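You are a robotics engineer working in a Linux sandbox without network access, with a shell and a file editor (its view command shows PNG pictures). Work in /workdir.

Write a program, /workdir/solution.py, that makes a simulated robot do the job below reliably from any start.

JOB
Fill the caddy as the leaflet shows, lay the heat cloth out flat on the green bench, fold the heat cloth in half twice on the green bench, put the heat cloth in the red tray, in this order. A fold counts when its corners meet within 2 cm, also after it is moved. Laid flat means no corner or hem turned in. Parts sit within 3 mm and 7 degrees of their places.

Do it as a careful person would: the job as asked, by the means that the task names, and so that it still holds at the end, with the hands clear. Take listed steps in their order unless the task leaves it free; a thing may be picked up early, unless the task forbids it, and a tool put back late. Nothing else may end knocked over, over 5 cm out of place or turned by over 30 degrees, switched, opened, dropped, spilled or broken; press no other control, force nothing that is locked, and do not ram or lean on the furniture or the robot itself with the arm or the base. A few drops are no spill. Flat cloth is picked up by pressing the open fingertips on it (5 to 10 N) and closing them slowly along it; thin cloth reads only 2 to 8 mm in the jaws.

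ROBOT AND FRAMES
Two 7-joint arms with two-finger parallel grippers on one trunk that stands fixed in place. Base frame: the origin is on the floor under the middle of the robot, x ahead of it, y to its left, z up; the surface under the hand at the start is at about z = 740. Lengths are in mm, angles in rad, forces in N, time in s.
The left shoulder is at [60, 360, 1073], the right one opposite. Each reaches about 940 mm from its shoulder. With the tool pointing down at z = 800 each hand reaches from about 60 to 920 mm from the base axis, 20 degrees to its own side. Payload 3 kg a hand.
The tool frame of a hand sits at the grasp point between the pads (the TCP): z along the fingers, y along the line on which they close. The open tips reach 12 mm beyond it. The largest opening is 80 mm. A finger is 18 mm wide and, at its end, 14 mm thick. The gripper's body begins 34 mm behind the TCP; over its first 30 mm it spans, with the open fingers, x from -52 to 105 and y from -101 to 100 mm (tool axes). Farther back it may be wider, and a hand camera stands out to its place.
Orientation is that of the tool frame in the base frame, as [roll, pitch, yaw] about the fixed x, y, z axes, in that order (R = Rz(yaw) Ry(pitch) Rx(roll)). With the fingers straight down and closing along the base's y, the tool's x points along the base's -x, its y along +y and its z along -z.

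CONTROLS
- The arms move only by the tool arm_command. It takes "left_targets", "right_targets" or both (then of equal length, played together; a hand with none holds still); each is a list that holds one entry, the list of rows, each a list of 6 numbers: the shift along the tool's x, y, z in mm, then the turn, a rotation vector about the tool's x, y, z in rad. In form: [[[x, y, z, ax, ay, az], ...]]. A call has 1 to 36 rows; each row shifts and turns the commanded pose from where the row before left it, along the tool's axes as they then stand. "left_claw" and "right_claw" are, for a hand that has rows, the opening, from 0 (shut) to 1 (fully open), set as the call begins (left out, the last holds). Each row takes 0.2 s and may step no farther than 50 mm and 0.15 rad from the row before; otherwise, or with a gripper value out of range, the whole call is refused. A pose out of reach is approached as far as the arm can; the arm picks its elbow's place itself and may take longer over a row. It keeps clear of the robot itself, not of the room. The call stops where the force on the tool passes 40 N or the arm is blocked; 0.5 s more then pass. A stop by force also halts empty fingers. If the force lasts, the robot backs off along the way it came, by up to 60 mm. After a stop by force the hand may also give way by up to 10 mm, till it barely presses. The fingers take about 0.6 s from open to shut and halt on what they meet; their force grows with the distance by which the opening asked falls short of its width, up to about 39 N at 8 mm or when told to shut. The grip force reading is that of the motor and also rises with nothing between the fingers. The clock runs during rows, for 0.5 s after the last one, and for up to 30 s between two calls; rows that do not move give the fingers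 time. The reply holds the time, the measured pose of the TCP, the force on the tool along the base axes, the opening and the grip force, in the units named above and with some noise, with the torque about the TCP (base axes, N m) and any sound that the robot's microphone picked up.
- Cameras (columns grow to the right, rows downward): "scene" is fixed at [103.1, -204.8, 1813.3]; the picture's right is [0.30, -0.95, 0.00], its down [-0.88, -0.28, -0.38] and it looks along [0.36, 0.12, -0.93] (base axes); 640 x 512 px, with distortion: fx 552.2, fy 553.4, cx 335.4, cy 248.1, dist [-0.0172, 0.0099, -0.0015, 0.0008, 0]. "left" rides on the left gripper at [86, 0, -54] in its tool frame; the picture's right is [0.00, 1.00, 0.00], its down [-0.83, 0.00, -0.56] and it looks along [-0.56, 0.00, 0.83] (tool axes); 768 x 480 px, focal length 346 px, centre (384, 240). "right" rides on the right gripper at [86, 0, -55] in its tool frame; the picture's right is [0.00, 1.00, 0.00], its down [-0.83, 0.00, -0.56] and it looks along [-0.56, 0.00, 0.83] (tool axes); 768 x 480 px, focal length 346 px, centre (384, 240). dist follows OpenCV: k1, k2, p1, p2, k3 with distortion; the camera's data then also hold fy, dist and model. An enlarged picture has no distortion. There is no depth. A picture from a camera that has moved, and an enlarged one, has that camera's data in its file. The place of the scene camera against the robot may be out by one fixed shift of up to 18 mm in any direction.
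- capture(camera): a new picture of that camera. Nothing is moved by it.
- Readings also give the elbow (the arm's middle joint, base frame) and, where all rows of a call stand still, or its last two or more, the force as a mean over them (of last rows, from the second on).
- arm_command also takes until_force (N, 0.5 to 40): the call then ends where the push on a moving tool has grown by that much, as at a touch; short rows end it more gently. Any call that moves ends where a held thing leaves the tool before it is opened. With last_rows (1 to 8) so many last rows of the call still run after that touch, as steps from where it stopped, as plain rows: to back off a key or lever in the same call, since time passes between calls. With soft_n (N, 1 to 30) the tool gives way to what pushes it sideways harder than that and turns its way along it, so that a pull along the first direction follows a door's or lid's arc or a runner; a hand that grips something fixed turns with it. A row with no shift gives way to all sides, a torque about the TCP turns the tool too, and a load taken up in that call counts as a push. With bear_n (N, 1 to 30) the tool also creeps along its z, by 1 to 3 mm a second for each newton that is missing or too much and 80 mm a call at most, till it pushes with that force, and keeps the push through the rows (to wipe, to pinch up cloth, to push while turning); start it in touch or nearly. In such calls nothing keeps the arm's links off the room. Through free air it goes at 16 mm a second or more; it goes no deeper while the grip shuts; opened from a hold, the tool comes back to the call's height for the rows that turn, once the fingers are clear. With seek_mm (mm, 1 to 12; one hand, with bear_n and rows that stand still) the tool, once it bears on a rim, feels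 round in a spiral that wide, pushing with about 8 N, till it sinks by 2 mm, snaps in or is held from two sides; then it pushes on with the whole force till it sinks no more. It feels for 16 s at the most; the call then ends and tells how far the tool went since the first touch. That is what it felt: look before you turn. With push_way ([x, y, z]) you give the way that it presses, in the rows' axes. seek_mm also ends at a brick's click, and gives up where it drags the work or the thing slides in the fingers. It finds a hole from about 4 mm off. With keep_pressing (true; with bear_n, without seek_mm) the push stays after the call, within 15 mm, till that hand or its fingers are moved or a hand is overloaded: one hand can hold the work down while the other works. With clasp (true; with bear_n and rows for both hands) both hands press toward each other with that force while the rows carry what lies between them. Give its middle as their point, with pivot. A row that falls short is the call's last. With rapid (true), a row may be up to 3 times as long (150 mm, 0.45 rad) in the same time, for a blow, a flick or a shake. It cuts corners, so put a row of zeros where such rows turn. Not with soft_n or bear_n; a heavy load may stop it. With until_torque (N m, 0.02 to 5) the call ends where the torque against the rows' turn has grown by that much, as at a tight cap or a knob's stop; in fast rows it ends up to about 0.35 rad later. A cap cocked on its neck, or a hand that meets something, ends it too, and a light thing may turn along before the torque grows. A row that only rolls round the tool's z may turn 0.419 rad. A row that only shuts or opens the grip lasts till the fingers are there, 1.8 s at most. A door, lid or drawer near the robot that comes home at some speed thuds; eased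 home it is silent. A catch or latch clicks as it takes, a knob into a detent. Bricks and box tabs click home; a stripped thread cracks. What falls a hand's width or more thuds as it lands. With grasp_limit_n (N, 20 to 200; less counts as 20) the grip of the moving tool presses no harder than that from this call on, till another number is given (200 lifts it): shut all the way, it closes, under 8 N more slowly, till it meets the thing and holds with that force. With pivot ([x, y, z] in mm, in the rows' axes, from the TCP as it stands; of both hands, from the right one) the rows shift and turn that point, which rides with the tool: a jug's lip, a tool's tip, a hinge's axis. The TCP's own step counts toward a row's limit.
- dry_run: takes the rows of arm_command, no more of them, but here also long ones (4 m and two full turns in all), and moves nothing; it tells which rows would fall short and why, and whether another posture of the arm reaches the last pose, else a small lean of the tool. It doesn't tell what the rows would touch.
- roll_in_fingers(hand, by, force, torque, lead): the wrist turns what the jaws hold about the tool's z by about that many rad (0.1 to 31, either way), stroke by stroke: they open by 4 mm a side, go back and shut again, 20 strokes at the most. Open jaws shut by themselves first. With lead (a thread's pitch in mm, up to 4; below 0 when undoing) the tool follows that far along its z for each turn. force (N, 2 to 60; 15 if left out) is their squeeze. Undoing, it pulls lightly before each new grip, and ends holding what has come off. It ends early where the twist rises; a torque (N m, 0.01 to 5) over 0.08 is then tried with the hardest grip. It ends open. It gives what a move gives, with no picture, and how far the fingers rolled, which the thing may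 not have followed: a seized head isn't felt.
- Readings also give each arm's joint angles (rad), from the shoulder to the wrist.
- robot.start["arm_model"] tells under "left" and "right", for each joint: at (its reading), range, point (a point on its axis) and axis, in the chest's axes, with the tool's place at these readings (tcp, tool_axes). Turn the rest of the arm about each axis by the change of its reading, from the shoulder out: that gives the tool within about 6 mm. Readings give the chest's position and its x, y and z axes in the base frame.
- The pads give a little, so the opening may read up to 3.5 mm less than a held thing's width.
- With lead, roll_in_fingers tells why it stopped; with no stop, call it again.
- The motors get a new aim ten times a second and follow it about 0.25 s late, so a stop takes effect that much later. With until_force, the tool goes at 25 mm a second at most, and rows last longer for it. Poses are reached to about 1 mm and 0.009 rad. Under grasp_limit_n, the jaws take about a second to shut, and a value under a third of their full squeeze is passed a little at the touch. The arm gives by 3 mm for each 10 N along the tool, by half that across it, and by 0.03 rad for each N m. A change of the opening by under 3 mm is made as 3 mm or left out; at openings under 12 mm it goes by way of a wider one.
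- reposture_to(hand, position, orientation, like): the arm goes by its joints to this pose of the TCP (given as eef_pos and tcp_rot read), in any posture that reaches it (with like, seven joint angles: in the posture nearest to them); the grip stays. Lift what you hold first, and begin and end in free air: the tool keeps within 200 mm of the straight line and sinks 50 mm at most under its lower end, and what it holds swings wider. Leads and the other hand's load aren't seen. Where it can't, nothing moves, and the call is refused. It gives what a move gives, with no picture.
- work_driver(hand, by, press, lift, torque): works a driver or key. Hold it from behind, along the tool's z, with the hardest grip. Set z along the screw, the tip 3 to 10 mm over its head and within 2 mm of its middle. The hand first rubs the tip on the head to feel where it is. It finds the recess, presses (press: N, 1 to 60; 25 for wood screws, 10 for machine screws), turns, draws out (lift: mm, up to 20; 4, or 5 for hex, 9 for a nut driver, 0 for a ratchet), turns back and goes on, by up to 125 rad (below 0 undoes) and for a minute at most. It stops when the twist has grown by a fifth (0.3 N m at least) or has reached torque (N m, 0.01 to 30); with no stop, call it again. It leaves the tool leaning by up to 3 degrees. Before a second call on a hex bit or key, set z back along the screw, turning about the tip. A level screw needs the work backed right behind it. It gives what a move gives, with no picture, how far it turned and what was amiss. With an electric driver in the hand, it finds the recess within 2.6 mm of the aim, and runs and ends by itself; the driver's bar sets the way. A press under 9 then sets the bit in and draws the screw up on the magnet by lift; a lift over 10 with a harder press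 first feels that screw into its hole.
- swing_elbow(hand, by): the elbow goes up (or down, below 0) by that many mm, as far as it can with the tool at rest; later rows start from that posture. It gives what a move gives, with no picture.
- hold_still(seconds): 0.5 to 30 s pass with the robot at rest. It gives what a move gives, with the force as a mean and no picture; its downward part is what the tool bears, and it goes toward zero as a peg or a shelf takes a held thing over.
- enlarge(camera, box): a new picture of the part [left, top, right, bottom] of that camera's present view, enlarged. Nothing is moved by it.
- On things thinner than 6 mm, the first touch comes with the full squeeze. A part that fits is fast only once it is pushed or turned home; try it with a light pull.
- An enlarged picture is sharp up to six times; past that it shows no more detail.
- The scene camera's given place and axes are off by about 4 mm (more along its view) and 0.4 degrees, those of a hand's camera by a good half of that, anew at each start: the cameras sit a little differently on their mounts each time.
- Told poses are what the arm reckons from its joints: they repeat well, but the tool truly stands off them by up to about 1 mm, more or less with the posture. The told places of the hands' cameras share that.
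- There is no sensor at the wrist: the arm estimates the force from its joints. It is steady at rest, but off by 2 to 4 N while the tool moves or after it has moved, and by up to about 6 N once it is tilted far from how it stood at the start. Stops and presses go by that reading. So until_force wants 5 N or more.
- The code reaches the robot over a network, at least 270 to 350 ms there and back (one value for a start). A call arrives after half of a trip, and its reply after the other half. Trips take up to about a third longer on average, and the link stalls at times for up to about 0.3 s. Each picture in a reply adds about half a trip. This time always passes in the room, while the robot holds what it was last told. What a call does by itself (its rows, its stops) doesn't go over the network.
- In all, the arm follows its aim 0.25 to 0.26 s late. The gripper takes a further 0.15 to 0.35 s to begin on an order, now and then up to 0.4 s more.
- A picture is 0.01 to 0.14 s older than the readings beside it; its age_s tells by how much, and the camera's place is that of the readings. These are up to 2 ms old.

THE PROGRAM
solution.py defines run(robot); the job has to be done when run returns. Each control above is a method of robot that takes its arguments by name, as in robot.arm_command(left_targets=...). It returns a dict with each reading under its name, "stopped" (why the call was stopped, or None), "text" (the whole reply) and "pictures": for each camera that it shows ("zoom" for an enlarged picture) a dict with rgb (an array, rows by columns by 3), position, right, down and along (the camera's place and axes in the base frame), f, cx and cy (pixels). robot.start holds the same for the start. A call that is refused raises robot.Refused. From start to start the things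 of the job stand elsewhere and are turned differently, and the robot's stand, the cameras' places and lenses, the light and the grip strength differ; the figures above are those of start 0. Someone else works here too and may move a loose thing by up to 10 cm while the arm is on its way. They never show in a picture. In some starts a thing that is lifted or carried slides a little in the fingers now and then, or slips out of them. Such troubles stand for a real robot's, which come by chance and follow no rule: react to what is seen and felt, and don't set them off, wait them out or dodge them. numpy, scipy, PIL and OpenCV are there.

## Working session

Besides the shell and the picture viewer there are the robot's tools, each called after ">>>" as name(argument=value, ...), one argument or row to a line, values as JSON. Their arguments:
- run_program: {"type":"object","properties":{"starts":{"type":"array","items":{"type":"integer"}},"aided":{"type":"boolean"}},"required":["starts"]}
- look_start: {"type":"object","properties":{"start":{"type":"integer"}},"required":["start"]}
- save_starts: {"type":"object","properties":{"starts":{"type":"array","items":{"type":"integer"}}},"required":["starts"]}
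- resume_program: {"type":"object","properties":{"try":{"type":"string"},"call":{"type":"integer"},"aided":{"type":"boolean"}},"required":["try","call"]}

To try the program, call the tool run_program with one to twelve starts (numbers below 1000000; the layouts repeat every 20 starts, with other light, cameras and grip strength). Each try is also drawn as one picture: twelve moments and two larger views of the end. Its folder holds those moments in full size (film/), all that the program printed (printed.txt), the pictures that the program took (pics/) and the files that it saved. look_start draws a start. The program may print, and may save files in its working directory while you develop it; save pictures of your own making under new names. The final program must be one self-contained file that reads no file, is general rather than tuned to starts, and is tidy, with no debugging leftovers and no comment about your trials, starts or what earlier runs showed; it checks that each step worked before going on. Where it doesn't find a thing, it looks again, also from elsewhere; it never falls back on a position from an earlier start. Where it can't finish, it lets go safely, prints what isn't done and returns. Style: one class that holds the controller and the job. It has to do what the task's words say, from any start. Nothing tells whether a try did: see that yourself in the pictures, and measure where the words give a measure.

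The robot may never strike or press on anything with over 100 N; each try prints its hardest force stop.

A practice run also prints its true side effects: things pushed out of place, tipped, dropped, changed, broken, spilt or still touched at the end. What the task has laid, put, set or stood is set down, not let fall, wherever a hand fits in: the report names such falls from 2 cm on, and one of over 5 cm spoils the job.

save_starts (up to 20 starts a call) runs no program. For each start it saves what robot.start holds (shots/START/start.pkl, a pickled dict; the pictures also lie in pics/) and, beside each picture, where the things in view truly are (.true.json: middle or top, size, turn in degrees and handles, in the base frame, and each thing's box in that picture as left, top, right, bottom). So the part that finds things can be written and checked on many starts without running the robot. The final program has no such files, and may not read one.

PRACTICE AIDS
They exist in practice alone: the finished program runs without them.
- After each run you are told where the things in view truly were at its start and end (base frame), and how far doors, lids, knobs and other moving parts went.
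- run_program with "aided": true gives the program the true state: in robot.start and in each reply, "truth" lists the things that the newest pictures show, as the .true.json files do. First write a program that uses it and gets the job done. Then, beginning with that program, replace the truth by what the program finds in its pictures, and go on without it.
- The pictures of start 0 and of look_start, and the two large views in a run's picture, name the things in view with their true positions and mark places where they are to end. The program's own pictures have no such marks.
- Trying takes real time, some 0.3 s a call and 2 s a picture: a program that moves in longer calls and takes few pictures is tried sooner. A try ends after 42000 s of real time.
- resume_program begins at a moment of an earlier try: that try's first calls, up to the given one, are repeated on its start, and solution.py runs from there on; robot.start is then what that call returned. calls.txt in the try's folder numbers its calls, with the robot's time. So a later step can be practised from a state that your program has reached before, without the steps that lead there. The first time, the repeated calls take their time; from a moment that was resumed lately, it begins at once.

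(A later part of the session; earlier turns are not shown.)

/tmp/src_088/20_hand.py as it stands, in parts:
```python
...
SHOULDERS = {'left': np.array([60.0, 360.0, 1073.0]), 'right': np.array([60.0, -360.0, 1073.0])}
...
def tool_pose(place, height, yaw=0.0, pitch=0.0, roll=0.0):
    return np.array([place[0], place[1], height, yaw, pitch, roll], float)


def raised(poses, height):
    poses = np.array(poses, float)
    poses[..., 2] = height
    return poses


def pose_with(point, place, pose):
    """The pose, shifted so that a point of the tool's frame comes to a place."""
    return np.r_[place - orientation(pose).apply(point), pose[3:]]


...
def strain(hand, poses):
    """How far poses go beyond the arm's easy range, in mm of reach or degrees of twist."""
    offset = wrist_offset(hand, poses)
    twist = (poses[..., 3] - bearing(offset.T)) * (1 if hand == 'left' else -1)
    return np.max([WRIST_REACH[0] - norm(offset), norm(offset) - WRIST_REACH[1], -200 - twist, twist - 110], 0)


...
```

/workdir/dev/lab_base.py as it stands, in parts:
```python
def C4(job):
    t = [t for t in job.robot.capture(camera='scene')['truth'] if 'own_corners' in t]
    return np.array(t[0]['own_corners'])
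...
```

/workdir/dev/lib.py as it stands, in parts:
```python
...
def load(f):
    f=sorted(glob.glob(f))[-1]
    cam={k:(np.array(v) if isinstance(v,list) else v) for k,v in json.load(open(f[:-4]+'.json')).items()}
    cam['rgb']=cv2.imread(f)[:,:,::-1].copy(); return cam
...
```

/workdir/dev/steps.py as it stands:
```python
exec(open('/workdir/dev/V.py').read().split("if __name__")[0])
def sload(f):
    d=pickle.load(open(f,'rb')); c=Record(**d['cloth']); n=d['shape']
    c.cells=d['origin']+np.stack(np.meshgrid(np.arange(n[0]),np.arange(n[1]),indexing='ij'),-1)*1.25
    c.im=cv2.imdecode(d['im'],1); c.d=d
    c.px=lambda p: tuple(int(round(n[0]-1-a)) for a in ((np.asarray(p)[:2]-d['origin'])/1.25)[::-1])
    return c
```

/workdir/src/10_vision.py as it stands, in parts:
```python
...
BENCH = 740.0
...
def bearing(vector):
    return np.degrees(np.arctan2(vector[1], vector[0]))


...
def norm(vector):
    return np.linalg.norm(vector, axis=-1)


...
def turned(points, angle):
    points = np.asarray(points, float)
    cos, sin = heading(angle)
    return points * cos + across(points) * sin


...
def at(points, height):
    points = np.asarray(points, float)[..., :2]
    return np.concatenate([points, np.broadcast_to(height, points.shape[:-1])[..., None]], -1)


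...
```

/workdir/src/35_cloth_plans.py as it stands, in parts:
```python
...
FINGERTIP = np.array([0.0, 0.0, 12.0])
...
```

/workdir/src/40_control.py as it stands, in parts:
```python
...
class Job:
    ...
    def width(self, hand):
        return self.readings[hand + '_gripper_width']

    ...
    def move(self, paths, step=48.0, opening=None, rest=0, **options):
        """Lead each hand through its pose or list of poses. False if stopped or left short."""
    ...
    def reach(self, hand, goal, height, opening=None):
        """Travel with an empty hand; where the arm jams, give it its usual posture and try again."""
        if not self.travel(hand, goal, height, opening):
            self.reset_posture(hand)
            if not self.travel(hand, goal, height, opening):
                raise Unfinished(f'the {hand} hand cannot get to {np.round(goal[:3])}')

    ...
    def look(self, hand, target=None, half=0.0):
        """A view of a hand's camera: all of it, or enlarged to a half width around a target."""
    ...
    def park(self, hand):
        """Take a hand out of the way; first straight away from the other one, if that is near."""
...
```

```bash
cd /workdir && cat dev/hooks.py dev/run_all.py dev/lab_base.py dev/mk.sh dev/L2.sh dev/L3.sh dev/H.py dev/Q.py dev/G.py; cat src/20_hand.py
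```

```text
# ---- dev hooks (not in the final file)
import os, pickle, time, traceback
np.set_printoptions(precision=2, suppress=True, linewidth=200)
def _note(self, *a):
    with open('log.txt', 'a') as f: f.write(f"[{self.readings['t']:.0f}] " + ' '.join(str(np.round(x, 2) if isinstance(x, (float, np.floating)) else x) for x in a).replace('array', '').replace('np.float64', '') + '\n')
Job.note = _note
def _trace(name, show=lambda s, r, a: ''):
    f = getattr(Job, name)
    def g(self, *a, **k):
        r = f(self, *a, **k); t = show(self, r, a)
        if t is not None: self.note(name, t)
        return r
    setattr(Job, name, g)
def _odd(s, r, a):
    extra = [l for l in s.readings['text'].split('\n') if not l.startswith(('t:', 'left_', 'right_', 'stops so far', 'chest', 'left joints', 'right joints'))]
    if r is False and 'as much as was asked' not in str(extra): return (extra, [(h, s.pose(h).round(), np.atleast_2d(a[0][h])[-1].round()) for h in a[0]])
_trace('move', _odd)
_trace('can_follow', lambda s, r, a: None if r else 'no')
_trace('reset_posture')
_look = Job.look
def _keep(self, hand, *a, **k):
    v = _look(self, hand, *a, **k); self.nv = getattr(self, 'nv', 0) + 1
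    os.makedirs('views', exist_ok=True)
    pickle.dump(dict(png=cv2.imencode('.png', v.rgb.astype(np.uint8))[1], hand=hand, told=v.told, focal=v.focal, centre=v.centre, cast=v.cast, err=self.cameras[hand].error,
                     pose=self.pose(hand), poses={h: self.pose(h) for h in SHOULDERS}, width=self.width(hand), t=self.readings['t'], truth=getattr(self.robot, 'last_truth', None),
                     known={k: getattr(self, k, None) for k in ('caddy', 'leaflet', 'bench', 'tray')}), open(f'views/{self.nv:03d}.pkl', 'wb'))
    return v
Job.look = _keep
class Spy:
    def __init__(s, robot): s.r = robot; s.last_truth = None; s.Refused = robot.Refused; s.start = robot.start
    def __getattr__(s, n):
        f = getattr(s.r, n)
        def g(**k):
            r = f(**k)
            if n in ('capture', 'enlarge') and r.get('truth') is not None: s.last_truth = r['truth']
            return r
        return g
def ortho(cloth):
    pts = at(cloth.cells, BENCH + np.where(cloth.mask, cv2.GaussianBlur(cloth.heights, (0, 0), 2), 1.5))
    v = cloth.views[-1]; im = sample(v, v.rgb, pts); free = sample(v, v.free, pts) > 0.99
    for v in cloth.views[:-1]:
        im[~free] = sample(v, v.rgb, pts)[~free]; free |= sample(v, v.free, pts) > 0.99
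    im = im * 170 / np.percentile(im[cloth.mask].max(-1), 80)
    return np.ascontiguousarray(np.clip(im, 0, 255).astype(np.uint8)[::-1, ::-1])
def _show(self, cloth, plan, tag=''):
    os.makedirs('steps', exist_ok=True); self.ns = getattr(self, 'ns', 0) + 1
    im = ortho(cloth); n = im.shape[0]
    px = lambda p: tuple(int(round(n - 1 - a)) for a in ((np.asarray(p)[:2] - cloth.cells[0, 0]) / 1.25)[::-1])
    truth = [t for t in (getattr(self.robot, 'last_truth', None) or []) if 'own_corners' in t]
    pickle.dump(dict(cloth={k: v for k, v in vars(cloth).items() if k not in ('views', 'cells')}, origin=cloth.cells[0, 0], shape=cloth.cells.shape, im=cv2.imencode('.jpg', im, [1, 95])[1], truth=truth and truth[0],
                     plan=plan, view=self.nv, t=self.readings['t'], known={k: getattr(self, k, None) for k in ('caddy', 'leaflet', 'bench', 'tray', 'square')}), open(f'steps/{self.ns:02d}.pkl', 'wb'))
    for t in truth:
        for i, c in enumerate(t['own_corners']): cv2.circle(im, px(c), 3, (0, 255, 255), -1); cv2.putText(im, str(i), px(np.array(c[:2]) + (4, -4)), 0, 0.6, (0, 255, 255), 2)
    for hand, p in (plan.pinches.items() if plan else []):
        d = across(heading(p.along)) * p.opening / 2
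        cv2.line(im, px(p.place - d), px(p.place + d), (255, 0, 255) if hand == 'left' else (255, 255, 0), 2)
    if hasattr(plan, 'track'):
        cv2.arrowedLine(im, px(plan.track[0]), px(plan.track[-1]), (255, 0, 255) if plan.hand == 'left' else (255, 255, 0), 2)
        for h, p in plan.pinches.items(): cv2.circle(im, px(p.place), 6, (255, 0, 255) if h == 'left' else (255, 255, 0), 1)
    cv2.putText(im, f"{self.ns} t{self.readings['t']:.0f} {cloth.share:.2f} {tag}", (4, 20), 0, 0.7, (255, 255, 255), 2)
    cv2.imwrite(f'steps/{self.ns:02d}.png', im[..., ::-1])
    self.note('STEP', self.ns, truth and np.round(truth[0]['own_corners']).tolist(), plan and {h: (p.round(), round(plan.pinches[h].opening)) for h, p in plan.poses.items()})
Job.show = _show
def save_state(job): pickle.dump({k: v for k, v in vars(job).items() if k not in ('robot', 'readings')}, open('state.pkl', 'wb'))
def restore(robot, src):
    job = Job(Spy(robot)); n = os.getcwd().split('start')[-1]
    vars(job).update(pickle.load(open(f'/workdir/runs/{src}_start{n}/state.pkl', 'rb'))); job.nv = job.ns = 0; job.parking['right'][1] = max(job.tray[1] - 60, -480)
    return job
def guarded(job, f):
    try: f(job)
    except Unfinished as e: job.note('UNFINISHED', e)
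    except Exception: job.note(traceback.format_exc()); print('CRASH')
    job.note('end')
def corners_now(job):
    job.robot.capture(camera='left')
    t = [t for t in job.robot.last_truth if 'own_corners' in t]
    return np.array(t[0]['own_corners']) if t else None
_trace('grip', lambda s, r, a: (s.readings['stopped'], [(h, s.pose(h)[:3], s.force(h), s.width(h)) for h in a[0]]) if s.readings['stopped'] else None)
def _truth(self):
    t = [t for t in (self.robot.capture(camera='scene').get('truth') or []) if 'own_corners' in t] if self.robot.start.get('truth') else []
    if not t: return None
    c = np.array(t[0]['own_corners']); d = sorted(round(float(norm(a - b))) for a, b in combinations(c, 2))
    if d[-1] < 120 or d[1] < 60: return (c - c[0] * (1, 1, 0) - (0, 0, 741)).astype(int).tolist() if d[-1] < 120 else '', d[-1:] if d[-1] < 120 else d[:2]
    return c.astype(int).tolist(), d
Job.truth = _truth
LIMIT = 1250
_see = Job.see_cloth
def _limited(self, place):
    if self.readings['t'] > LIMIT + getattr(self, 'grace', 0): raise Unfinished('dev time limit')
    return _see(self, place)
Job.see_cloth = _limited
_fs = Job.fold_and_stow
def _graced(self, cloth):
    self.grace = 400; r = _fs(self, cloth); self.grace = 0; return r
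Job.fold_and_stow = _graced
_rub = Job.rub
def _long(self, cloth, spots, way, pinned):
    plan = _rub(self, cloth, spots, way, pinned)
    t = [t for t in self.robot.capture(camera='scene')['truth'] if 'own_corners' in t]
    if plan and pinned and t and getattr(self, 'nlong', 0) < 2:
        c = np.array(t[0]['own_corners']); c = c[norm(c[:, :2] - spots[-1, :2]).argmin()]
        if norm(c[:2] - spots[-1, :2]) < 30 and c[2] > 747:
            self.nlong = getattr(self, 'nlong', 0) + 1; h = plan.hand
            pose = plan.track[-1] + np.r_[c[:2] - way * 12 - spots[-1, :2], -spots[-1, 2], 0, 0, 0]
            self.touch({h: pose + (0, 0, 1.2, 0, 0, 0)}, {h: 15}); self.robot.hold_still(seconds=8); self.rise([h]); self.note('LONGPRESS', c[2] - 741, self.truth())
    return plan
Job.rub = _long
def body(job):
    try:
        job.fill_caddy(); save_state(job); job.note('CADDY DONE')
        job.tidy_cloth(); job.note('ALL DONE')
    finally: job.clear_hands()
def run(robot): guarded(Job(Spy(robot)), body)
def C4(job):
    t = [t for t in job.robot.capture(camera='scene')['truth'] if 'own_corners' in t]
    return np.array(t[0]['own_corners'])
class Lab:
    def __init__(s, job):
        s.job = job; s.c = c = C4(job); a, b = (c[0] + c[3])[:2] / 2, (c[1] + c[2])[:2] / 2
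        s.u = unit(b - a); s.v = across(s.u); s.mid = (c[2] + c[3])[:2] / 2
        job.note('start', s.uv(c))
    def uv(s, c): return np.c_[(c[:, :2] - s.mid) @ s.u, (c[:, :2] - s.mid) @ s.v, c[:, 2] - 741][[0, 3, 1, 2]].round().astype(int).tolist()
    def P(s, h, v, z=0, u=0, pitch=0, roll=0, turn=0):
        place = s.mid + s.v * v + s.u * u
        return pose_with(FINGERTIP, at(place, BENCH + z + 9 * abs(np.sin(np.radians(pitch)))), tool_pose(place, 0, bearing(s.u) + OUTWARD[h] + turn, pitch, roll))
    def state(s, tag, hand='right', half=75):
        j = s.job
        j.note(tag, [(j.pose(h)[2].round(1), j.width(h)) for h in SHOULDERS], s.uv(C4(j)), 'view', j.nv + 1)
        j.look(hand, at(j.pose(hand), min(j.pose(hand)[2] - 10, BENCH + 10) if j.pose(hand)[2] < 830 else j.pose(hand)[2] - 30), half)
    def drag(s, h, d, F=5):
        j = s.job; j.grip([h], None, rows=3, bear_n=F)
        j.move({h: j.pose(h) + np.r_[s.v * d, 0, 0, 0, 0]}, step=3, rest=2, bear_n=F)
    def pinch(s, h, pose, to, F=7, high=6, show=False):
        j = s.job; j.touch({h: pose}, {h: high}); j.grip([h], None, rows=3, bear_n=F); pressed = {h: j.pose(h)}
        if show: s.state('pressed ')
        j.grip([h], to, rows=2, bear_n=F)
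        if show: s.state('arched')
        j.shut_on_ridge(pressed)
    def rel(s, tag):
        j = s.job; c = C4(j); m, a, _ = j.line()
        j.note(tag, [j.width(h) for h in SHOULDERS], np.c_[turned(c[:, :2] - m, -a), c[:, 2] - 741][[0, 3, 2, 1]].astype(int).tolist(), max(round(float(norm(a - b))) for a, b in combinations(c, 2)))
    def scoop(s, h, pose, inward, F=6, stages=(33, 26, 19), show=False, share=1.0):
        j = s.job; j.touch({h: pose}, {h: 6}); j.grip([h], None, rows=3, bear_n=F); p = j.pose(h); w = j.width(h)
        if show: s.state('pressed %s' % j.pose(h)[3:].round(1))
        for o in stages:
            p = p + np.r_[inward * (w - o) / 2 * share, 0, 0, 0, 0]; w = o
            j.move({h: raised(p, j.pose(h)[2])}, step=2, opening=o, rest=1, bear_n=F)
        if show: s.state('arched')
        j.shut_on_ridge({h: p})
    def lay(s, poses, place=(530., -90, -30), show=True):
        j = s.job; paths = folding_paths(Record(poses=poses), np.array(place), 3.5)
        for first, last, step, rest in ((0, 1, 15, 0), (1, 3, 30, 4), (3, 5, 35, 0), (5, 7, 18, 0)):
            j.move({hand: path[first:last] for hand, path in paths.items()}, step=step, rest=rest)
            if last in (3, 7): s.rel('hang' if last == 3 else 'laid')
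            if last in (3, 7) and show: s.state('', half=110)
        return paths
    def rel1(s, tag, h, a):
        j = s.job; c = C4(j); m = j.pose(h)
        j.note(tag, j.width(h), m[2].round(), np.c_[turned(c[:, :2] - m[:2], -a), c[:, 2] - 741][[0, 3, 2, 1]].astype(int).tolist(), max(round(float(norm(a - b))) for a, b in combinations(c, 2)))
    def watch(s, target, half=170):
        j = s.job; j.note('side view', j.nv + 1); j.look('right', np.array(target, float), half)
    def top(s):
        j = s.job; c = C4(j); cl = j.see_cloth(np.array([500., -80])); j.note('top view', j.nv)
        q = fit_quadrangle(cl.outline); j.note('sides', norm(np.roll(q, -1, 0) - q), j.truth())
def run(robot):
    guarded(restore(robot, '043'), lambda job: exp(job, Lab(job)))
#!/bin/bash
cd /workdir; cat dev/lab_base.py - > dev/run_lab2.py; cp dev/run_lab2.py /tmp/lab_$(ls runs | tail -1).py; ./build.sh run_lab2
#!/bin/bash
cd /workdir; a=""; for r in "$@"; do d=$(ls -d runs/$r* | tail -1); grep -v "end$\|\] grip\|\] pressed\|STEP\|cloth (" $d/log.txt | cut -d' ' -f2- | cut -c1-220 | tr -d "'"; a="$a $r:$(grep ' view ' $d/log.txt | awk '{print $NF}' | paste -sd,)"; done
C=${C:-6} W=${W:-260} python dev/Z.py $a
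#!/bin/bash
cd /workdir; for d in runs/$1*; do echo "== $d"; grep -v "end$\|\] grip\|\] pressed\|STEP\|cloth (\|folding\|kinds" $d/log.txt | cut -d' ' -f2- | cut -c1-${N:-200} | tr -d "'"; done
# H.py GLOB: corner offsets (lateral toward crease 2, radial, z) through the quarter fold
import sys,re; exec(open('/workdir/dev/steps.py').read())
for d in sorted(glob.glob('/workdir/runs/'+sys.argv[1])):
    L=open(d+'/log.txt').read().split('\n')
    for f in sorted(glob.glob(d+'/steps/*.pkl')):
        c=sload(f); p=c.d['plan']; T=c.d['truth']
        if not T or p is None or not hasattr(p,'twist'): continue
        C=np.array(T['own_corners']); n=int(f[-6:-4])
        pi=list(p.pinches.values())[0]; u=heading(pi.along); v=-across(u)*np.sign(p.twist)
        R=np.c_[(C[:,:2]-pi.place)@u+19,(C[:,:2]-pi.place)@v,C[:,2]-741]
        b=np.flatnonzero(R[:,1]>0); t=np.flatnonzero(R[:,1]<0)
        if len(b)!=2: continue
        ib=b[R[b,2].argmin()]; it=[k for k in t if (k-ib)%2][0]
        if R[ib,2]+R[it,2]>R[:,2].sum()/2: ib=b[b!=ib][0]; it=t[t!=it][0]
        order=[b[b!=ib][0],ib,it,t[t!=it][0]]
        print(d.split('/')[-1],n,'OB IB IT OT =',list(map(int,order)),'half',R[order].round().astype(int).tolist())
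        i=[k for k,l in enumerate(L) if f'] STEP {n} ' in l][0]; a=heading(p.place[2]); lat=across(a)*np.sign(p.twist)
        for l in L[i+1:]:
            if 'ATTEMPT' in l: break
            m=re.search(r'\] (folding|quartered|rubbed|drawn).*\((\[\[0, 0.*\]\]), \[(\d+)\]',l)
            if m and m[1]!='drawn':
                X=np.array(eval(m[2]),float)[order]; X[:,:2]-=X[:,:2].mean(0); print('   ',m[1][:4],'lat',(X[:,:2]@lat).round().astype(int),'rad',(X[:,:2]@a).round().astype(int),'z',X[:,2].astype(int),m[3])
# Q.py GLOB: labelled corner offsets of halves and quarters
import sys; exec(open('/workdir/dev/steps.py').read())
for d in sorted(glob.glob('/workdir/runs/'+sys.argv[1])):
    lower=lab=None
    for f in sorted(glob.glob(d+'/steps/*.pkl')):
        c=sload(f); p=c.d['plan']; T=c.d['truth']
        if not T or p is None: continue
        C=np.array(T['own_corners']); n=int(f[-6:-4]); nm=d.split('/')[-1]
        if hasattr(p,'twist'):
            pi=list(p.pinches.values())[0]; u=heading(pi.along); v=-across(u)*np.sign(p.twist)   # v: toward the bottom half
            R=np.c_[(C[:,:2]-pi.place)@u+19,(C[:,:2]-pi.place)@v,C[:,2]-741]
            b=np.flatnonzero(R[:,1]>0); t=np.flatnonzero(R[:,1]<0)
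            if len(b)!=2: lab=None; continue
            ib=b[R[b,2].argmin()]; it=[k for k in t if (k-ib)%2][0]
            if R[ib,2]+R[it,2]>R[:,2].sum()/2: ib=b[b!=ib][0]; it=t[t!=it][0]
            lab=dict(OB=b[b!=ib][0],IB=ib,IT=it,OT=t[t!=it][0])
            print(nm,n,'HALF   ',{k:tuple(R[i].round().astype(int).tolist()) for k,i in lab.items()})
        elif hasattr(p,'grip') and lab:
            q=fit_quadrangle(c.outline); i=norm(q-C[:,:2].mean(0)).argmax(); o=q[i]; a,b=unit(q[i-1]-o),unit(q[i-3]-o)
            u=-heading(list(p.pinches.values())[0].along-90); v=a if abs(a@u)<abs(b@u) else b; v=across(u)*np.sign(across(u)@v)
            R=np.c_[(C[:,:2]-o)@u,(C[:,:2]-o)@v,C[:,2]-741]
            print(nm,n,'QUARTER',{k:tuple(R[i].round().astype(int).tolist()) for k,i in lab.items()}, max(norm(x-y) for x,y in combinations(C,2)).round())
# G.py W C run:start:a-b ... -> cropped montage of steps
import sys; exec(open('/workdir/dev/steps.py').read())
W,C=int(sys.argv[1]),int(sys.argv[2]); ims=[]
for a in sys.argv[3:]:
    r,s,n=a.split(':'); d=sorted(glob.glob(f'/workdir/runs/{r}_start{s}'))[-1]
    ns=[k for p in n.split(',') for k in (range(int(p.split('-')[0]),int(p.split('-')[1])+1) if '-' in p else [int(p)])]
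    for k in ns:
        f=f'{d}/steps/{k:02d}.png'
        if not os.path.exists(f): ims.append(np.zeros((W,W,3))); continue
        im=cv2.imread(f)[...,::-1]; c=sload(f[:-3]+'pkl'); m=(c.outline.min(0)+c.outline.max(0))/2; x,y=c.px(m); h=int(os.environ.get('H',170))
        top=im[:26,:].copy(); im=np.pad(im,((200,200),(200,200),(0,0)))[y+200-h:y+200+h,x+200-h:x+200+h].copy()
        msk=(top.min(-1)>245)[:,:2*h]; im[:26][:,:msk.shape[1]][msk]=255
        cv2.putText(im,s,(4,2*h-6),0,0.7,(255,255,0),2); ims.append(im)
sheet(ims,C,W)


# ---------------------------------------------------------------- the hand and its ways
# A tool pose is (x, y, z, yaw, pitch, roll). With all angles zero the fingers point down, close
# along y, and the camera is on the robot's side. Pitch leans the wrist away from the camera.

DOWN = Rotation.from_euler('y', 180, degrees=True)
SHOULDERS = {'left': np.array([60.0, 360.0, 1073.0]), 'right': np.array([60.0, -360.0, 1073.0])}
OTHER = {'left': 'right', 'right': 'left'}
WRIST_REACH = (292.0, 768.0)
OUTWARD = {'left': -90.0, 'right': 90.0}  # yaws at which the hands face each other, cameras outward
LEAFLET_TOP = BENCH + 265
CARRY = HOLE_FLOOR + TUBE.height + 28  # height at which the foot of a part clears all others


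def orientation(poses):
    return Rotation.from_euler('ZYX', np.asarray(poses, float)[..., 3:], degrees=True) * DOWN


def tool_pose(place, height, yaw=0.0, pitch=0.0, roll=0.0):
    return np.array([place[0], place[1], height, yaw, pitch, roll], float)


def raised(poses, height):
    poses = np.array(poses, float)
    poses[..., 2] = height
    return poses


def pose_with(point, place, pose):
    """The pose, shifted so that a point of the tool's frame comes to a place."""
    return np.r_[place - orientation(pose).apply(point), pose[3:]]


def rows_between(poses):
    """The rows of a command that leads through the poses."""
    turns = orientation(poses)
    back = turns[:-1].inv()
    return np.hstack([back.apply(np.diff(poses[:, :3], axis=0)), (back * turns[1:]).as_rotvec()]).tolist()


def wrist_offset(hand, poses):
    """From the shoulder to the wrist."""
    return poses[..., :3] - 210 * orientation(poses).apply(UP) - SHOULDERS[hand]


def strain(hand, poses):
    """How far poses go beyond the arm's easy range, in mm of reach or degrees of twist."""
    offset = wrist_offset(hand, poses)
    twist = (poses[..., 3] - bearing(offset.T)) * (1 if hand == 'left' else -1)
    return np.max([WRIST_REACH[0] - norm(offset), norm(offset) - WRIST_REACH[1], -200 - twist, twist - 110], 0)


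def within_reach(hand, poses):
    """The poses, shifted toward or away from the shoulder as far as the arm needs it."""
    offset = wrist_offset(hand, poses)
    low, high = (np.sqrt(np.maximum(limit ** 2 - offset[:, 2] ** 2, 0)) for limit in WRIST_REACH)
    level = norm(offset[:, :2])
    poses = poses.copy()
    poses[:, :2] += unit(offset[:, :2]) * (np.clip(level, low, high) - level)[:, None]
    return poses


def clearance(poses, opening, points, closing=False):
    """For each pose, how near the hand comes to any of the points; negative where it covers one."""
    half, inner = opening / 2, -1e3 if closing else opening / 2
    boxes = np.array([  # spans along the tool's x, sideways from its middle, and behind the TCP
        (-9, 9, inner, half + 14, -12, 6), (-9, 9, inner, half + 17, 6, 12), (-9, 9, inner, half + 21, 12, 17),
        (-10, 10, inner, half + 26, 17, 35), (-21, 21, -1e3, 101, 34, 100), (-27, 27, -1e3, 101, 55, 100),
        (-52, 0, -1e3, 17, 44, 100), (0, 80, -1e3, 17, 69, 100), (75, 106, -1e3, 16, 49, 100),
        (-58, 58, -1e3, 58, 100, 280)], np.float32)
    poses = np.atleast_2d(poses)
    nearest = np.full(len(poses), 60.0)
    for index, (pose, axes) in enumerate(zip(poses, orientation(poses).as_matrix())):
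        local = ((points - pose[:3]) @ axes * (1, 1, -1)).astype(np.float32)
        local[:, 1] = np.abs(local[:, 1])
        local = local[(np.abs(local[:, :2]).max(1) < 150) & (local[:, 2] > -50), None]
        if len(local):
            outside = np.maximum(boxes[:, ::2] - local, local - boxes[:, 1::2])
            nearest[index] = (norm(np.maximum(outside, 0)) + np.minimum(outside.max(-1), 0)).min()
    return nearest


def part_points(name, pose, foot=BENCH):
    """Points on the surface of an upright part."""
    part = PARTS[name]
    rim = placed(ring(part.radius, 16, part.square)[0], pose)
    top = part.height if name in TUBE_COLOURS else part.band[1]
    layers = [at(rim, foot + height) for height in np.arange(top, 20, -9)]
    return np.vstack(layers + [at([pose] * 3, foot + np.linspace(top, part.height, 3))])


def caddy_points(pose):
    return at(placed(grid((-85, -55), (86, 56), 10).reshape(-1, 2), pose), CADDY_TOP)


def leaflet_points(pose):
    points = grid((0, -216), (193, 217), 12).reshape(-1, 2)
    heights = np.interp(points[:, 0], (0, 136, 160, 193), (BENCH + 15, LEAFLET_TOP, LEAFLET_TOP, BENCH + 15))
    return at(placed(points, pose), heights)


def tray_points(pose):
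    return at(placed(ring(115, 80, square=True)[0], pose), BENCH + 30)


def grip_options(name, pose, height, pitch, shift, opening, points):
    """The tool poses within reach that hold a standing part, with the room that each leaves."""
    yaws = pose[2] + np.arange(-450, 451, 90 if PARTS[name].square else 5)
    poses = np.column_stack([at(pose[:2] + heading(yaws) * shift, height), yaws, 0 * yaws + pitch, 0 * yaws])
    strains = np.maximum(strain('left', poses), strain('left', poses + (0, 0, 70, 0, 0, 0)))
    poses, strains = poses[strains < 0], strains[strains < 0]
    room = clearance(poses, opening, points[norm(points[:, :2] - pose[:2]) < 230]) if len(poses) else strains
    return poses, room, 0.02 * np.maximum(strains + 30, 0)


def plan_transfers(name, start, goal, floor, points):
    """Ways to take a part from one pose to another, best first.

    The hand keeps its lean, so that the part stays upright. A deep grip holds best; where neighbours
    leave no room for it, it is higher or off centre, or ends a little above the floor of the hole.
    """
    part = PARTS[name]
    shifts, drops = ((0, -4, 4), (0, 6, 12, 16) if floor > BENCH else (0,)) if part.square else ((0,), (0,))
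    plans = []
    for grip, pitch, shift, drop in product(part.grips, range(-30, 31, 10), shifts, drops):
        base = 0.15 * (grip - part.grips[0]) + max(0.04 * pitch, -0.08 * pitch) + 0.2 * abs(shift) + 0.13 * drop
        if len(plans) >= 8 and base > sorted(plan.cost for plan in plans)[7]:
            continue
        picks, pick_room, pick_cost = grip_options(name, start, BENCH + grip, pitch, shift,
                                                   2 * part.radius + 14, points)
        places, room, cost = grip_options(name, goal, floor + drop + grip, pitch, shift, 2 * part.radius + 3, points)
        pick_cost = pick_cost + 0.06 * np.maximum(12 - pick_room, 0) ** 2 + 1e3 * (pick_room < 2)
        cost = cost + 0.25 * np.maximum(3 - room, 0) ** 2 + 1e3 * (room < -4)
        costs = base + pick_cost[:, None] + cost + 0.003 * np.abs(picks[:, 3:4] - places[:, 3])
        if costs.size and costs.min() < 1e3:
            pick, place = np.unravel_index(costs.argmin(), costs.shape)
            plans.append(Record(pick=picks[pick], place=places[place], shift=shift, drop=drop, cost=costs.min(),
                                room=(pick_room[pick], room[place]), carry=CARRY + grip))
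    return sorted(plans, key=lambda plan: plan.cost)[:8]


def plan_rightings(name, pose, points):
    """Ways to grip a part that lies, best first, each with the pitch at which the hand sets it down.

    A hand that leans far enough can stand the part up; the arm does that best with a lean to its side.
    Otherwise it only takes the part to a better place.
    """
    part = PARTS[name]
    middle, plans = part.band[1] / 2, []
    for turn, pitch, share in product(range(-540, 541, 180), (-27, -14, 0, 15, 30, 50), (0.45, 0.6, 0.75)):
        place = placed((2 * middle * share - middle, 0), pose)
        pick = tool_pose(place, BENCH + 17 - 2 * (pitch == 0), pose[2] + turn, pitch)
        upright = pitch == (-27 if turn % 360 else 50) and 2 * middle * share > 36
        askew = abs(pick[3] - bearing(place - SHOULDERS['left'][:2]) + 60)
        if strain('left', raised([pick] * 2, (pick[2], 960))).max() > 0 or (abs(pitch) > 20 and askew > 80):
            continue
        room = clearance(pick, 2 * part.radius + 16, points)[0]
        if room > 2:
            foot = at(placed((-middle, 0), pose), BENCH + part.radius) if upright else at(place, BENCH)
            plans.append(Record(pick=pick, foot=foot, upright=upright,
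                                pitch=pitch + upright * (90 if turn % 360 else -90),
                                cost=0.1 * abs(2 * middle * share - 65) + 0.02 * askew - min(room, 12) - 8 * upright))
    return sorted(plans, key=lambda plan: plan.cost)[:8]
```

```bash
cd /workdir
ls /tmp/lab_* | tail -5; sed -n '/^def exp/,$p' /tmp/lab_081* | head -60; head -12 runs/082_start116/log.txt | cut -c1-250; python dev/H.py '089*' | cut -c1-150; cat dev/Z.py
```

```text
/tmp/lab_081_start116.py
/tmp/lab_082_start116.py
/tmp/lab_083_start116.py
/tmp/lab_084_start116.py
/tmp/lab_085_start116.py
def exp(job, L):
    job.see_tray() if job.cameras['right'].cast is None else None
    home = job.tray + (0, 85, 0)
    cloth = job.see_cloth(L.mid + L.v * 82)
    m, i = side_toward(fit_quadrangle(cloth.outline), bearing(L.v)); job.note('aim', (m - L.mid) @ L.u, (m - L.mid) @ L.v)
    room = lambda cells: np.minimum(job.free_room(cells), gap(box(home, (-115, -115), (115, 115)), cells))
    place = job.quarter(cloth, bearing(L.v), bearing(-L.u), room)
    job.note('done', job.truth()); save_state(job)
    cloth = job.see_cloth(place[:2]); job.is_folded(cloth, 165); job.note('top view', job.nv)
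    c = C4(job); job.note(np.c_[turned(c[:, :2] - place[:2], -place[2]), c[:, 2] - 741].round(), turned(fit_quadrangle(cloth.outline) - place[:2], -place[2]).round())
[515] start [[-173, -4, 1], [-169, 0, 0], [162, -4, 2], [169, 0, 3]]
[527] cloth (([589.83, -72.33]), (0.5244059917355371))
[527] aim 0.08 159.29
[540] STEP 1 [[412.0, -4.0, 742.0], [646.0, -244.0, 743.0], [653.0, -246.0, 744.0], [418.0, -4.0, 741.0]] {'right': (([639., -24., 755.,  44.,  22.,   0.]), 42)}
[540] quarter to [490.   -50.   133.86] lead 133.86
[547] pressed [('right', (756.5), ([ 1.1, -0.8,  8. ]))]
[553] pinch [('right', (757.6), 4.6, 13.8)]
[559] folding [4.6] ([[0, 0, 53], [15, -18, 59], [18, -7, 54], [7, 3, 55]], [24])
[562] folding [4.6] ([[0, 0, 19], [12, -18, 26], [17, -8, 20], [7, 6, 21]], [25])
[566] folding [4.6] ([[0, 0, 0], [6, -5, 4], [16, 1, 6], [11, 4, 0]], [17])
[568] folding [4.8] ([[0, 0, 0], [-2, -4, 4], [9, 1, 6], [10, 3, 0]], [14])
[576] done ([[0, 0, 0], [-2, -3, 4], [10, 1, 6], [10, 3, 0]], [14])
089_start135 7 OB IB IT OT = [0, 3, 2, 1] half [[167, 176, 3], [160, 170, 1], [165, -164, 0], [167, -155, 2]]
    fold lat [  3   6   5 -13] rad [-18  -5   6  18] z [53 53 51 59] 40
    fold lat [ 0 -7 -9 16] rad [ 18   8  -5 -20] z [18 19 17 27] 42
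    fold lat [  4  -5 -13  13] rad [ 7  2 -7 -3] z [0 0 1 5] 26
    fold lat [  2  -8 -11  16] rad [ 4  0 -4  1] z [0 0 1 4] 27
    quar lat [  2  -7 -11  15] rad [ 3  0 -4  2] z [0 0 1 5] 27
089_start136 10 OB IB IT OT = [3, 0, 1, 2] half [[168, 173, 1], [165, 174, 0], [163, -160, 0], [167, -162, 2]]
    fold lat [-4  5  4 -4] rad [-13  -7   3  17] z [54 49 55 53] 30
    fold lat [ 5 -9 -3  8] rad [ 15   8  -3 -20] z [18 15 21 20] 35
    fold lat [ 10 -10  -6   6] rad [12 -1 -2 -9] z [0 0 1 3] 23
    fold lat [  8 -11  -5   7] rad [ 7 -2 -1 -4] z [1 0 4 5] 21
    quar lat [  8 -10  -5   7] rad [ 6 -1 -1 -5] z [1 0 3 5] 20
    rubb lat [  7 -11  -7  11] rad [ 6 -3 -2 -1] z [1 0 5 6] 23
089_start138 15 OB IB IT OT = [1, 2, 3, 0] half [[166, 158, 9], [164, 167, 0], [125, -148, 0], [163, -175, 0]]
    fold lat [  5   2 -10   3] rad [ 22   1  -2 -21] z [59 50 73 50] 44
    fold lat [ 5  0 -9  4] rad [ 20  -1   0 -19] z [25 17 40 17] 40
    fold lat [ 12  -2 -13   3] rad [ 12  -9  13 -15] z [ 0  0  2 12] 34
    fold lat [ 10  -2 -13   5] rad [  8  -9  13 -12] z [ 0  0  2 16] 33
    quar lat [ 10  -3 -13   5] rad [  9  -9  13 -12] z [ 0  0  2 15] 34
    rubb lat [  9  -3 -13   8] rad [  9 -10  11  -9] z [ 0  0  2 17] 33
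089_start141 15 OB IB IT OT = [0, 3, 2, 1] half [[170, 171, 1], [167, 168, 0], [165, -168, 0], [169, -165, 0]]
089_start142 7 OB IB IT OT = [2, 1, 0, 3] half [[169, 164, 0], [163, 161, 0], [164, -172, 0], [170, -171, 1]]
    fold lat [ 8 -4 -8  4] rad [ 14   1  -4 -11] z [51 55 48 51] 25
    fold lat [11 -5 -9  2] rad [ 11   3  -2 -12] z [16 20 13 17] 24
    fold lat [11 -5 -9  3] rad [ 9  4 -6 -6] z [0 0 0 5] 26
    fold lat [10 -6 -9  4] rad [ 6  3 -5 -4] z [0 0 0 7] 22
    quar lat [10 -6 -8  4] rad [ 7  2 -6 -3] z [0 0 0 7] 22
    rubb lat [ 8 -8 -9  9] rad [ 5  1 -6  0] z [0 0 1 7] 20
089_start143 18 OB IB IT OT = [0, 3, 2, 1] half [[166, 171, 13], [164, 170, 0], [162, -167, 0], [163, -164, 12]]
    fold lat [12  0 -4 -8] rad [ 22  -2  -2 -18] z [59 52 51 60] 45
    fold lat [10 -2 -5 -3] rad [ 25  -2  -3 -19] z [24 17 17 25] 46
    fold lat [-2  1 -3  4] rad [ 33  -7 -13 -13] z [ 0  0  1 13] 48
    fold lat [-6 -1 -1  8] rad [ 28 -10 -13  -5] z [ 0  1  2 15] 41
    quar lat [-7 -1  1  8] rad [ 28 -11 -12  -6] z [ 0  1  2 15] 41
    rubb lat [-11  -3  -2  16] rad [ 24 -13 -14   3] z [ 0  1  3 15] 39
089_start144 11 OB IB IT OT = [0, 3, 2, 1] half [[164, 172, 1], [160, 170, 0], [167, -166, 4], [168, -161, 3]]
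    fold lat [  3   4   4 -10] rad [-22   2   8  12] z [56 52 52 57] 36
    fold lat [-2 -3 -6 12] rad [ 29  -3  -8 -18] z [25 20 18 25] 49
    fold lat [ 1 -4 -9 12] rad [ 21  -3  -9 -10] z [0 0 2 0] 33
    fold lat [-4 -6 -7 18] rad [16 -4 -8 -4] z [0 0 4 1] 30
    quar lat [-4 -6 -6 16] rad [16 -5 -8 -2] z [0 0 4 2] 27
    rubb lat [-6 -7 -5 18] rad [14 -6 -8  0] z [0 0 4 2] 28
exec(open('/workdir/dev/V.py').read().split("if __name__")[0])
ims=[]
for a in sys.argv[1:]:
    r,ns=a.split(':')
    for n in ns.split(','):
        v=vload(r,int(n)); im=v.rgb[170:440,204:564]; im=np.clip((im/np.percentile(im,97))**0.7*255,0,255); ims.append(caption(im,f"{r[:3]}.{n} {v.d['hand'][0]} w{v.d['width']} z{v.d['pose'][2]-752:.1f}",0.55))
sheet(ims,int(os.environ.get('C',4)),int(os.environ.get('W',450)))
```

```bash
cd /workdir && python - <<E
import json,glob,pickle,numpy as np
np.set_printoptions(precision=0,suppress=True,linewidth=200)
for n in range(20):
    T={}
    for f in glob.glob(f'shots/{n}/pics/*.true.json'):
        d=json.load(open(f))
        for t in (d if isinstance(d,list) else d.get('things',d.get('truth',[]))): T[t['name']]=t
    if n==0: print({k:list(v) for k,v in T.items() if 'bench' in k or 'cloth' in k}); print([v for k,v in T.items() if 'cloth' in k])
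    g=lambda s:[ (np.round(v.get('middle',v.get('top',[0,0]))[:2]).tolist(),v.get('turn_deg',v.get('turn'))) for k,v in T.items() if s in k]
    print(n,g('bench'),g('caddy'),g('leaflet'),g('cloth'))
E
python - <<E
import pickle,numpy as np
s=pickle.load(open('/workdir/shots/0/start.pkl','rb'))
print(s['arm_model']['left'])
E
```

```text
{'heat cloth': ['name', 'centre', 'corners', 'top_z', 'own_corners', 'lies_open', 'box'], 'green bench': ['name', 'top', 'size', 'yaw']}
[{'name': 'heat cloth', 'centre': [491.0, -115.0, 759.0], 'corners': [[492.0, -268.0, 753.0], [583.0, -226.0, 749.0], [626.0, -43.0, 741.0], [406.0, -26.0, 744.0]], 'top_z': 806.0, 'own_corners': [[451.0, -11.0, 741.0], [424.0, -156.0, 753.0], [492.0, -268.0, 753.0], [606.0, -71.0, 741.0]], 'lies_open': 0.37, 'box': [0, 0, 151, 170]}]
0 [([570.0, -107.0], None)] [([0, 0], None)] [([0, 0], None)] [([0, 0], None)]
1 [([670.0, -57.0], None)] [([0, 0], None)] [([0, 0], None)] [([0, 0], None)]
2 [([720.0, 43.0], None)] [([0, 0], None)] [] [([0, 0], None)]
3 [([570.0, 43.0], None)] [([0, 0], None)] [([0, 0], None)] [([0, 0], None)]
4 [([670.0, -57.0], None)] [([0, 0], None)] [([0, 0], None)] [([0, 0], None)]
5 [([670.0, -7.0], None)] [([0, 0], None)] [([0, 0], None)] [([0, 0], None)]
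6 [([620.0, -7.0], None)] [([0, 0], None)] [([0, 0], None)] [([0, 0], None)]
7 [([570.0, -57.0], None)] [([0, 0], None)] [([0, 0], None)] [([0, 0], None)]
8 [([670.0, 93.0], None)] [([0, 0], None)] [([0, 0], None)] [([0, 0], None)]
9 [([720.0, 43.0], None)] [([0, 0], None)] [([0, 0], None)] [([0, 0], None)]
10 [([570.0, -7.0], None)] [([0, 0], None)] [([0, 0], None)] [([0, 0], None)]
11 [([620.0, 43.0], None)] [([0, 0], None)] [([0, 0], None)] [([0, 0], None)]
12 [([620.0, 43.0], None)] [([0, 0], None)] [([0, 0], None)] [([0, 0], None)]
13 [([570.0, -57.0], None)] [([0, 0], None)] [([0, 0], None)] [([0, 0], None)]
14 [([670.0, -7.0], None)] [([0, 0], None)] [([0, 0], None)] [([0, 0], None)]
15 [([570.0, 43.0], None)] [([0, 0], None)] [([0, 0], None)] [([0, 0], None)]
16 [([670.0, -7.0], None)] [([0, 0], None)] [([0, 0], None)] [([0, 0], None)]
17 [([670.0, -7.0], None)] [([0, 0], None)] [([0, 0], None)] [([0, 0], None)]
18 [([620.0, 43.0], None)] [([0, 0], None)] [([0, 0], None)] [([0, 0], None)]
19 [([720.0, -7.0], None)] [([0, 0], None)] [] [([0, 0], None)]
{'at': [0.17959, -0.01484, 0.11135, 2.16421, 0.00157, 0.99135, 0.29025], 'range': [[-2.86234, 2.86234], [-1.72788, 1.72788], [-2.86234, 2.86234], [0.10472, 3.03687], [-2.86234, 2.86234], [-0.57596, 3.12414], [-3.64774, 2.07694]], 'point': [[60.0, 360.0, 0.0], [60.0, 360.0, 0.0], [55.4, 360.8, 316.0], [134.4, 337.2, 317.2], [485.7, 232.2, 176.2], [485.7, 232.2, 176.2], [570.1, 207.1, 69.3]], 'axis': [[0.0, 0.0, -1.0], [0.1786, 0.9839, 0.0], [0.0147, -0.0027, -0.9999], [0.2868, 0.958, 0.0017], [-0.8023, 0.2393, 0.5469], [0.286, 0.9582, 0.0003], [-0.0009, -0.0001, 1.0]], 'slides': [False, False, False, False, False, False, False], 'tcp': [570.2, 207.1, -30.7], 'tool_axes': [[-1.0, -0.0002, -0.0009], [-0.0002, 1.0, 0.0001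], [0.0009, 0.0001, -1.0]]}
```

```bash
cd /workdir && cat >> dev/lab_base.py <<'E'
def frame(job, tag, hand, yaw=None):
    c = C4(job); p = job.pose(hand); yaw = p[3] if yaw is None else yaw
    job.note(tag, p.round(), [job.width(h) for h in SHOULDERS], np.c_[turned(c[:, :2] - p[:2], -yaw), c[:, 2] - p[2]][[0, 3, 1, 2]].round().astype(int).tolist())
    return c
def aim(job, hand, eye, target, half=200, up=1):
    """camera at eye looking at target"""
    d = np.array(target, float) - eye; yaw = bearing(d); pitch = 34 + 90 + np.degrees(np.arctan2(d[2], norm(d[:2])))
    pose = pose_with(job.cameras[hand].offset, np.array(eye, float), tool_pose((0, 0), 0, yaw, pitch - 68))
    job.note('aim pose', pose.round(), strain(hand, pose[None]).round())
    job.move({hand: pose}, rest=2); job.note('side view', job.nv + 1); job.look(hand, np.array(target, float), half)
E
dev/mk.sh <<'E'
def exp(job, L):
    job.missed = []
    A = L.mid + L.v * 160 - L.u * 165; inward = -L.v
    spot = A + L.u * 24 + inward * 17
    pinch = pose_with(FINGERTIP, at(spot, BENCH + 3.4), tool_pose(spot, 0, bearing(inward), -22))
    job.park('right'); job.reach('left', raised(pinch, 880), 960, 42)
    job.note(job.pinch({'left': pinch}, {'left': 10}), job.width('left'))
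    for d, z, p in ((30, 120, 10), (70, 200, 35), (110, 280, 45)):
        job.move({'left': pinch + np.r_[L.u * d + inward * d * 0.4, z, 0, p, 0]}, step=15, rest=3); frame(job, 'lift', 'left')
        job.note('side view', job.nv + 1); job.look('right', job.pose('left')[:3] - (0, 0, 100), 220)
    for p in (23, 5, 40, 23):
        job.move({'left': tool_pose((560, 60), 1170, -90, p)}, step=20, rest=6); frame(job, 'hang', 'left')
        job.note('side view', job.nv + 1); job.look('right', job.pose('left')[:3] - (0, 0, 170), 260)
    job.note('scene'); cv2.imwrite('scene.png', job.robot.capture(camera='scene')['pictures']['scene']['rgb'][..., ::-1])
E
sed -n 1,25p dev/V.py; grep -n "def make_view" -A22 src/10_vision.py
```

```text
2259 solution.py
import sys,glob,pickle,time,os
sys.path.insert(0,'/workdir/dev')
for _f in sorted(glob.glob('/workdir/src/[123]*.py')): exec(open(_f).read())
np.set_printoptions(precision=2,suppress=True,linewidth=200)
def rundir(r): return sorted(glob.glob(f'/workdir/runs/{r}'))[-1] if glob.glob(f'/workdir/runs/{r}') else sorted(glob.glob(f'/workdir/runs/{r}*'))[-1]
def vload(r,n):
    d=pickle.load(open(f'{rundir(r)}/views/{n:03d}.pkl','rb')); p,A=d['told']
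    v=make_view(dict(rgb=cv2.imdecode(d['png'],1),position=p,right=A[:,0],down=A[:,1],along=A[:,2],f=d['focal'],cx=d['centre'][0]+.5,cy=d['centre'][1]+.5),(d['pose'][:3],orientation(d['pose'])),d['width'])
    v.cast=d['cast']; mount(v,d['err']); v.d=d; v.n=n; return v
def nviews(r): return len(glob.glob(f'{rundir(r)}/views/*.pkl'))
def sheet(ims,cols,W,name='/workdir/v/m.png'):
    ims=[cv2.resize(np.clip(i,0,255).astype(np.uint8),(W,int(i.shape[0]*W/i.shape[1])),interpolation=cv2.INTER_AREA) for i in ims]; H=max(i.shape[0] for i in ims)
    M=np.zeros((H*((len(ims)+cols-1)//cols),W*cols,3),np.uint8)
    for k,i in enumerate(ims): M[k//cols*H:k//cols*H+i.shape[0],k%cols*W:(k%cols+1)*W]=i if i.ndim==3 else i[...,None]
    cv2.imwrite(name,M[:,:,::-1])
def dots(im,px,col=(255,255,0),r=1):
    for p in np.reshape(px,(-1,2)): cv2.circle(im,(int(round(p[0])),int(round(p[1]))),r,col,-1)
    return im
def caption(im,t,s=0.9):
    im=np.ascontiguousarray(np.clip(im,0,255).astype(np.uint8)); cv2.putText(im,str(t),(5,int(28*s)),0,s,(255,255,0),2); return im
if __name__=='__main__':
    r=sys.argv[1]; ns=eval(f'list(range(1,{nviews(r)}+1))[{sys.argv[2]}]') if ':' in sys.argv[2] else [int(a) for a in sys.argv[2:]]
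    V=[vload(r,n) for n in ns]; sheet([caption(v.rgb,f"{v.n} t{v.d['t']:.0f}") for v in V],int(os.environ.get('C',3)),int(os.environ.get('W',480)))
136:def make_view(picture, tool, opening):
137-    """A picture with its camera, and a mask of the pixels that the hand's own fingers leave free."""
138-    rgb = picture['rgb'].astype(np.float32)
139-    axes = np.stack([picture['right'], picture['down'], picture['along']], 1).astype(float)
140-    view = Record(rgb=rgb, tints=tints(rgb), told=(np.array(picture['position'], float), axes),
141-                  focal=picture['f'], centre=np.array([picture['cx'], picture['cy']]) - 0.5,
142-                  free=np.ones(rgb.shape[:2], np.float32), cast=None, maps={})
143-    mount(view, np.zeros(6))
144-    section = [(-3, 15), (17, 15), (17, -7), (29, -23), (29, -40), (8, -40), (-3, -7)]
145-    for side in (-1, 1):
146-        finger = [(x, side * (opening / 2 + y), z) for x in (-13, 13) for y, z in section]
147-        hide(view, tool[0] + tool[1].apply(finger))
148-    return view
149-
150-
151-def hide(view, points):
152-    """Leave the part of a picture that a convex thing covers out of all measuring."""
153-    if ((points - view.position) @ view.axes[:, 2]).min() > 5:
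154-        cv2.fillConvexPoly(view.free, cv2.convexHull(project(view, points).astype(np.int32)), 0)
155-
156-
157-def mount(view, error):
158-    """Set the camera's place from the told one and its mounting error (shift in mm, turn in rad)."""
```

>>> resume_program(
  try="062_start116",
  call=239,
  aided=true,
)

```text
start 116: the program ran to its end; ended at 566 s after 33 calls; force stops 2, the hardest at 74 N; side effects: kit tray was pushed out of place; picture: runs/090_start116/film.png
truly, at the start (base frame, mm): wooden caddy middle [519.0, 327.0, 757.0], turned -82.0 degrees; green stringer tube middle [617.0, 415.0, 797.0], turned -101.0 degrees; red stringer tube middle [622.0, 293.0, 797.0], turned -71.0 degrees; blue stringer tube middle [617.0, 201.0, 797.0], turned -62.0 degrees; black stringer tube middle [615.0, 124.0, 797.0], turned -69.0 degrees; short candle middle [412.0, 466.0, 779.0], turned -113.0 degrees; short candle middle [356.0, 261.0, 779.0], turned -127.0 degrees; candle block middle [559.0, 172.0, 765.0], turned -37.0 degrees; glue bottle middle [445.0, 543.0, 784.0], turned 109.0 degrees; heat cloth middle [537.0, -24.0, 759.0], its own corners [[526.0, 71.0, 747.0], [455.0, -52.0, 741.0], [499.0, -168.0, 741.0], [672.0, 14.0, 741.0]], 30% lying open; green bench top [670.0, -7.0, 740.0], turned 90.0 degrees; kit tray top [540.0, -385.0, 744.0], turned -90.0 degrees; leaflet middle [829.0, 302.0, 873.0], turned -99.0 degrees; red tray middle [540.0, -385.0, 755.0], turned -90.0 degrees
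truly, at the end (base frame, mm): wooden caddy middle [519.0, 328.0, 757.0], turned -83.0 degrees; green stringer tube middle [556.0, 269.0, 805.0], turned -104.0 degrees; red stringer tube middle [539.0, 394.0, 805.0], turned -71.0 degrees; blue stringer tube middle [550.0, 311.0, 805.0], turned -63.0 degrees; black stringer tube middle [545.0, 352.0, 805.0], turned -62.0 degrees; short candle middle [490.0, 343.0, 787.0], turned -150.0 degrees; short candle middle [484.0, 384.0, 787.0], turned -128.0 degrees; candle block middle [493.0, 306.0, 773.0], turned -82.0 degrees; glue bottle middle [500.0, 264.0, 792.0], turned 107.0 degrees; heat cloth middle [589.0, -71.0, 742.0], its own corners [[414.0, 0.0, 743.0], [645.0, -242.0, 743.0], [652.0, -245.0, 744.0], [419.0, -4.0, 741.0]], 52% lying open; green bench top [670.0, -7.0, 740.0], turned 90.0 degrees; kit tray top [541.0, -470.0, 744.0], turned -90.0 degrees; red tray middle [541.0, -470.0, 755.0], turned -90.0 degrees
```

```bash
cd /workdir && cut -c1-260 runs/090_start116/log.txt; ls runs/090_start116 runs/090_start116/views; tail -40 runs/090_start116/calls.txt | cut -c1-200
```

```text
[515] start [[-173, -4, 1], [-169, 0, 0], [162, -4, 2], [169, 0, 3]]
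[536] pinch [('left', (758.4), 0.0, 18.2)]
[536] [] 0.0
[539] lift [ 556.   49.  874. -135.  -12.   -0.] [0.0, 80.0] [[136, -65, -131], [135, -58, -133], [141, 270, -131], [138, 277, -130]]
[539] side view 1
[543] lift [ 571.    9.  954. -136.   13.   -0.] [0.0, 80.0] [[119, -103, -211], [119, -97, -213], [121, 232, -211], [118, 239, -210]]
[543] side view 2
[547] lift [ 589.  -31. 1035. -135.   23.    0.] [0.0, 80.0] [[103, -145, -292], [102, -138, -294], [108, 190, -292], [105, 197, -291]]
[547] side view 3
[552] hang [ 559.   60. 1170.  -90.   23.    0.] [0.0, 80.0] [[60, -145, -427], [64, -140, -429], [302, 86, -427], [305, 93, -426]]
[552] side view 4
[556] hang [ 560.   60. 1170.  -90.    5.   -0.] [0.0, 80.0] [[60, -146, -427], [64, -141, -429], [303, 85, -427], [306, 92, -426]]
[556] side view 5
[560] hang [ 560.   59. 1170.  -90.   40.   -0.] [0.0, 80.0] [[59, -146, -427], [63, -141, -429], [301, 86, -427], [304, 93, -426]]
[560] side view 6
[564] hang [ 560.   61. 1170.  -90.   23.    0.] [0.0, 80.0] [[61, -146, -427], [65, -141, -429], [303, 85, -427], [306, 92, -426]]
[564] side view 7
[564] scene
[564] end
runs/090_start116:
calls.txt
film
film.png
log.txt
pics
printed.txt
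scene.png
solution.py
views

runs/090_start116/views:
001.pkl
002.pkl
003.pkl
004.pkl
005.pkl
006.pkl
007.pkl
233 501.2 s arm_command
234 501.6 s enlarge
235 503.9 s arm_command
236 504.3 s enlarge
237 506.6 s arm_command
238 506.9 s enlarge
239 513.6 s arm_command
240 515.0 s hold_still
241 515.4 s capture
242 516.0 s capture
243 516.5 s capture
244 522.2 s arm_command
245 524.7 s arm_command
246 527.6 s arm_command
247 529.1 s arm_command
248 532.1 s arm_command
249 533.8 s arm_command
250 535.7 s arm_command
251 538.9 s arm_command
252 539.3 s capture
253 539.9 s enlarge
254 543.0 s arm_command
255 543.4 s capture
256 543.9 s enlarge
257 547.0 s arm_command
258 547.4 s capture
259 548.0 s enlarge
260 552.1 s arm_command
261 552.5 s capture
262 553.0 s enlarge
263 555.9 s arm_command
264 556.3 s capture
265 556.9 s enlarge
266 560.2 s arm_command
267 560.6 s capture
268 561.1 s enlarge
269 564.0 s arm_command
270 564.4 s capture
271 564.9 s enlarge
272 565.5 s capture
```

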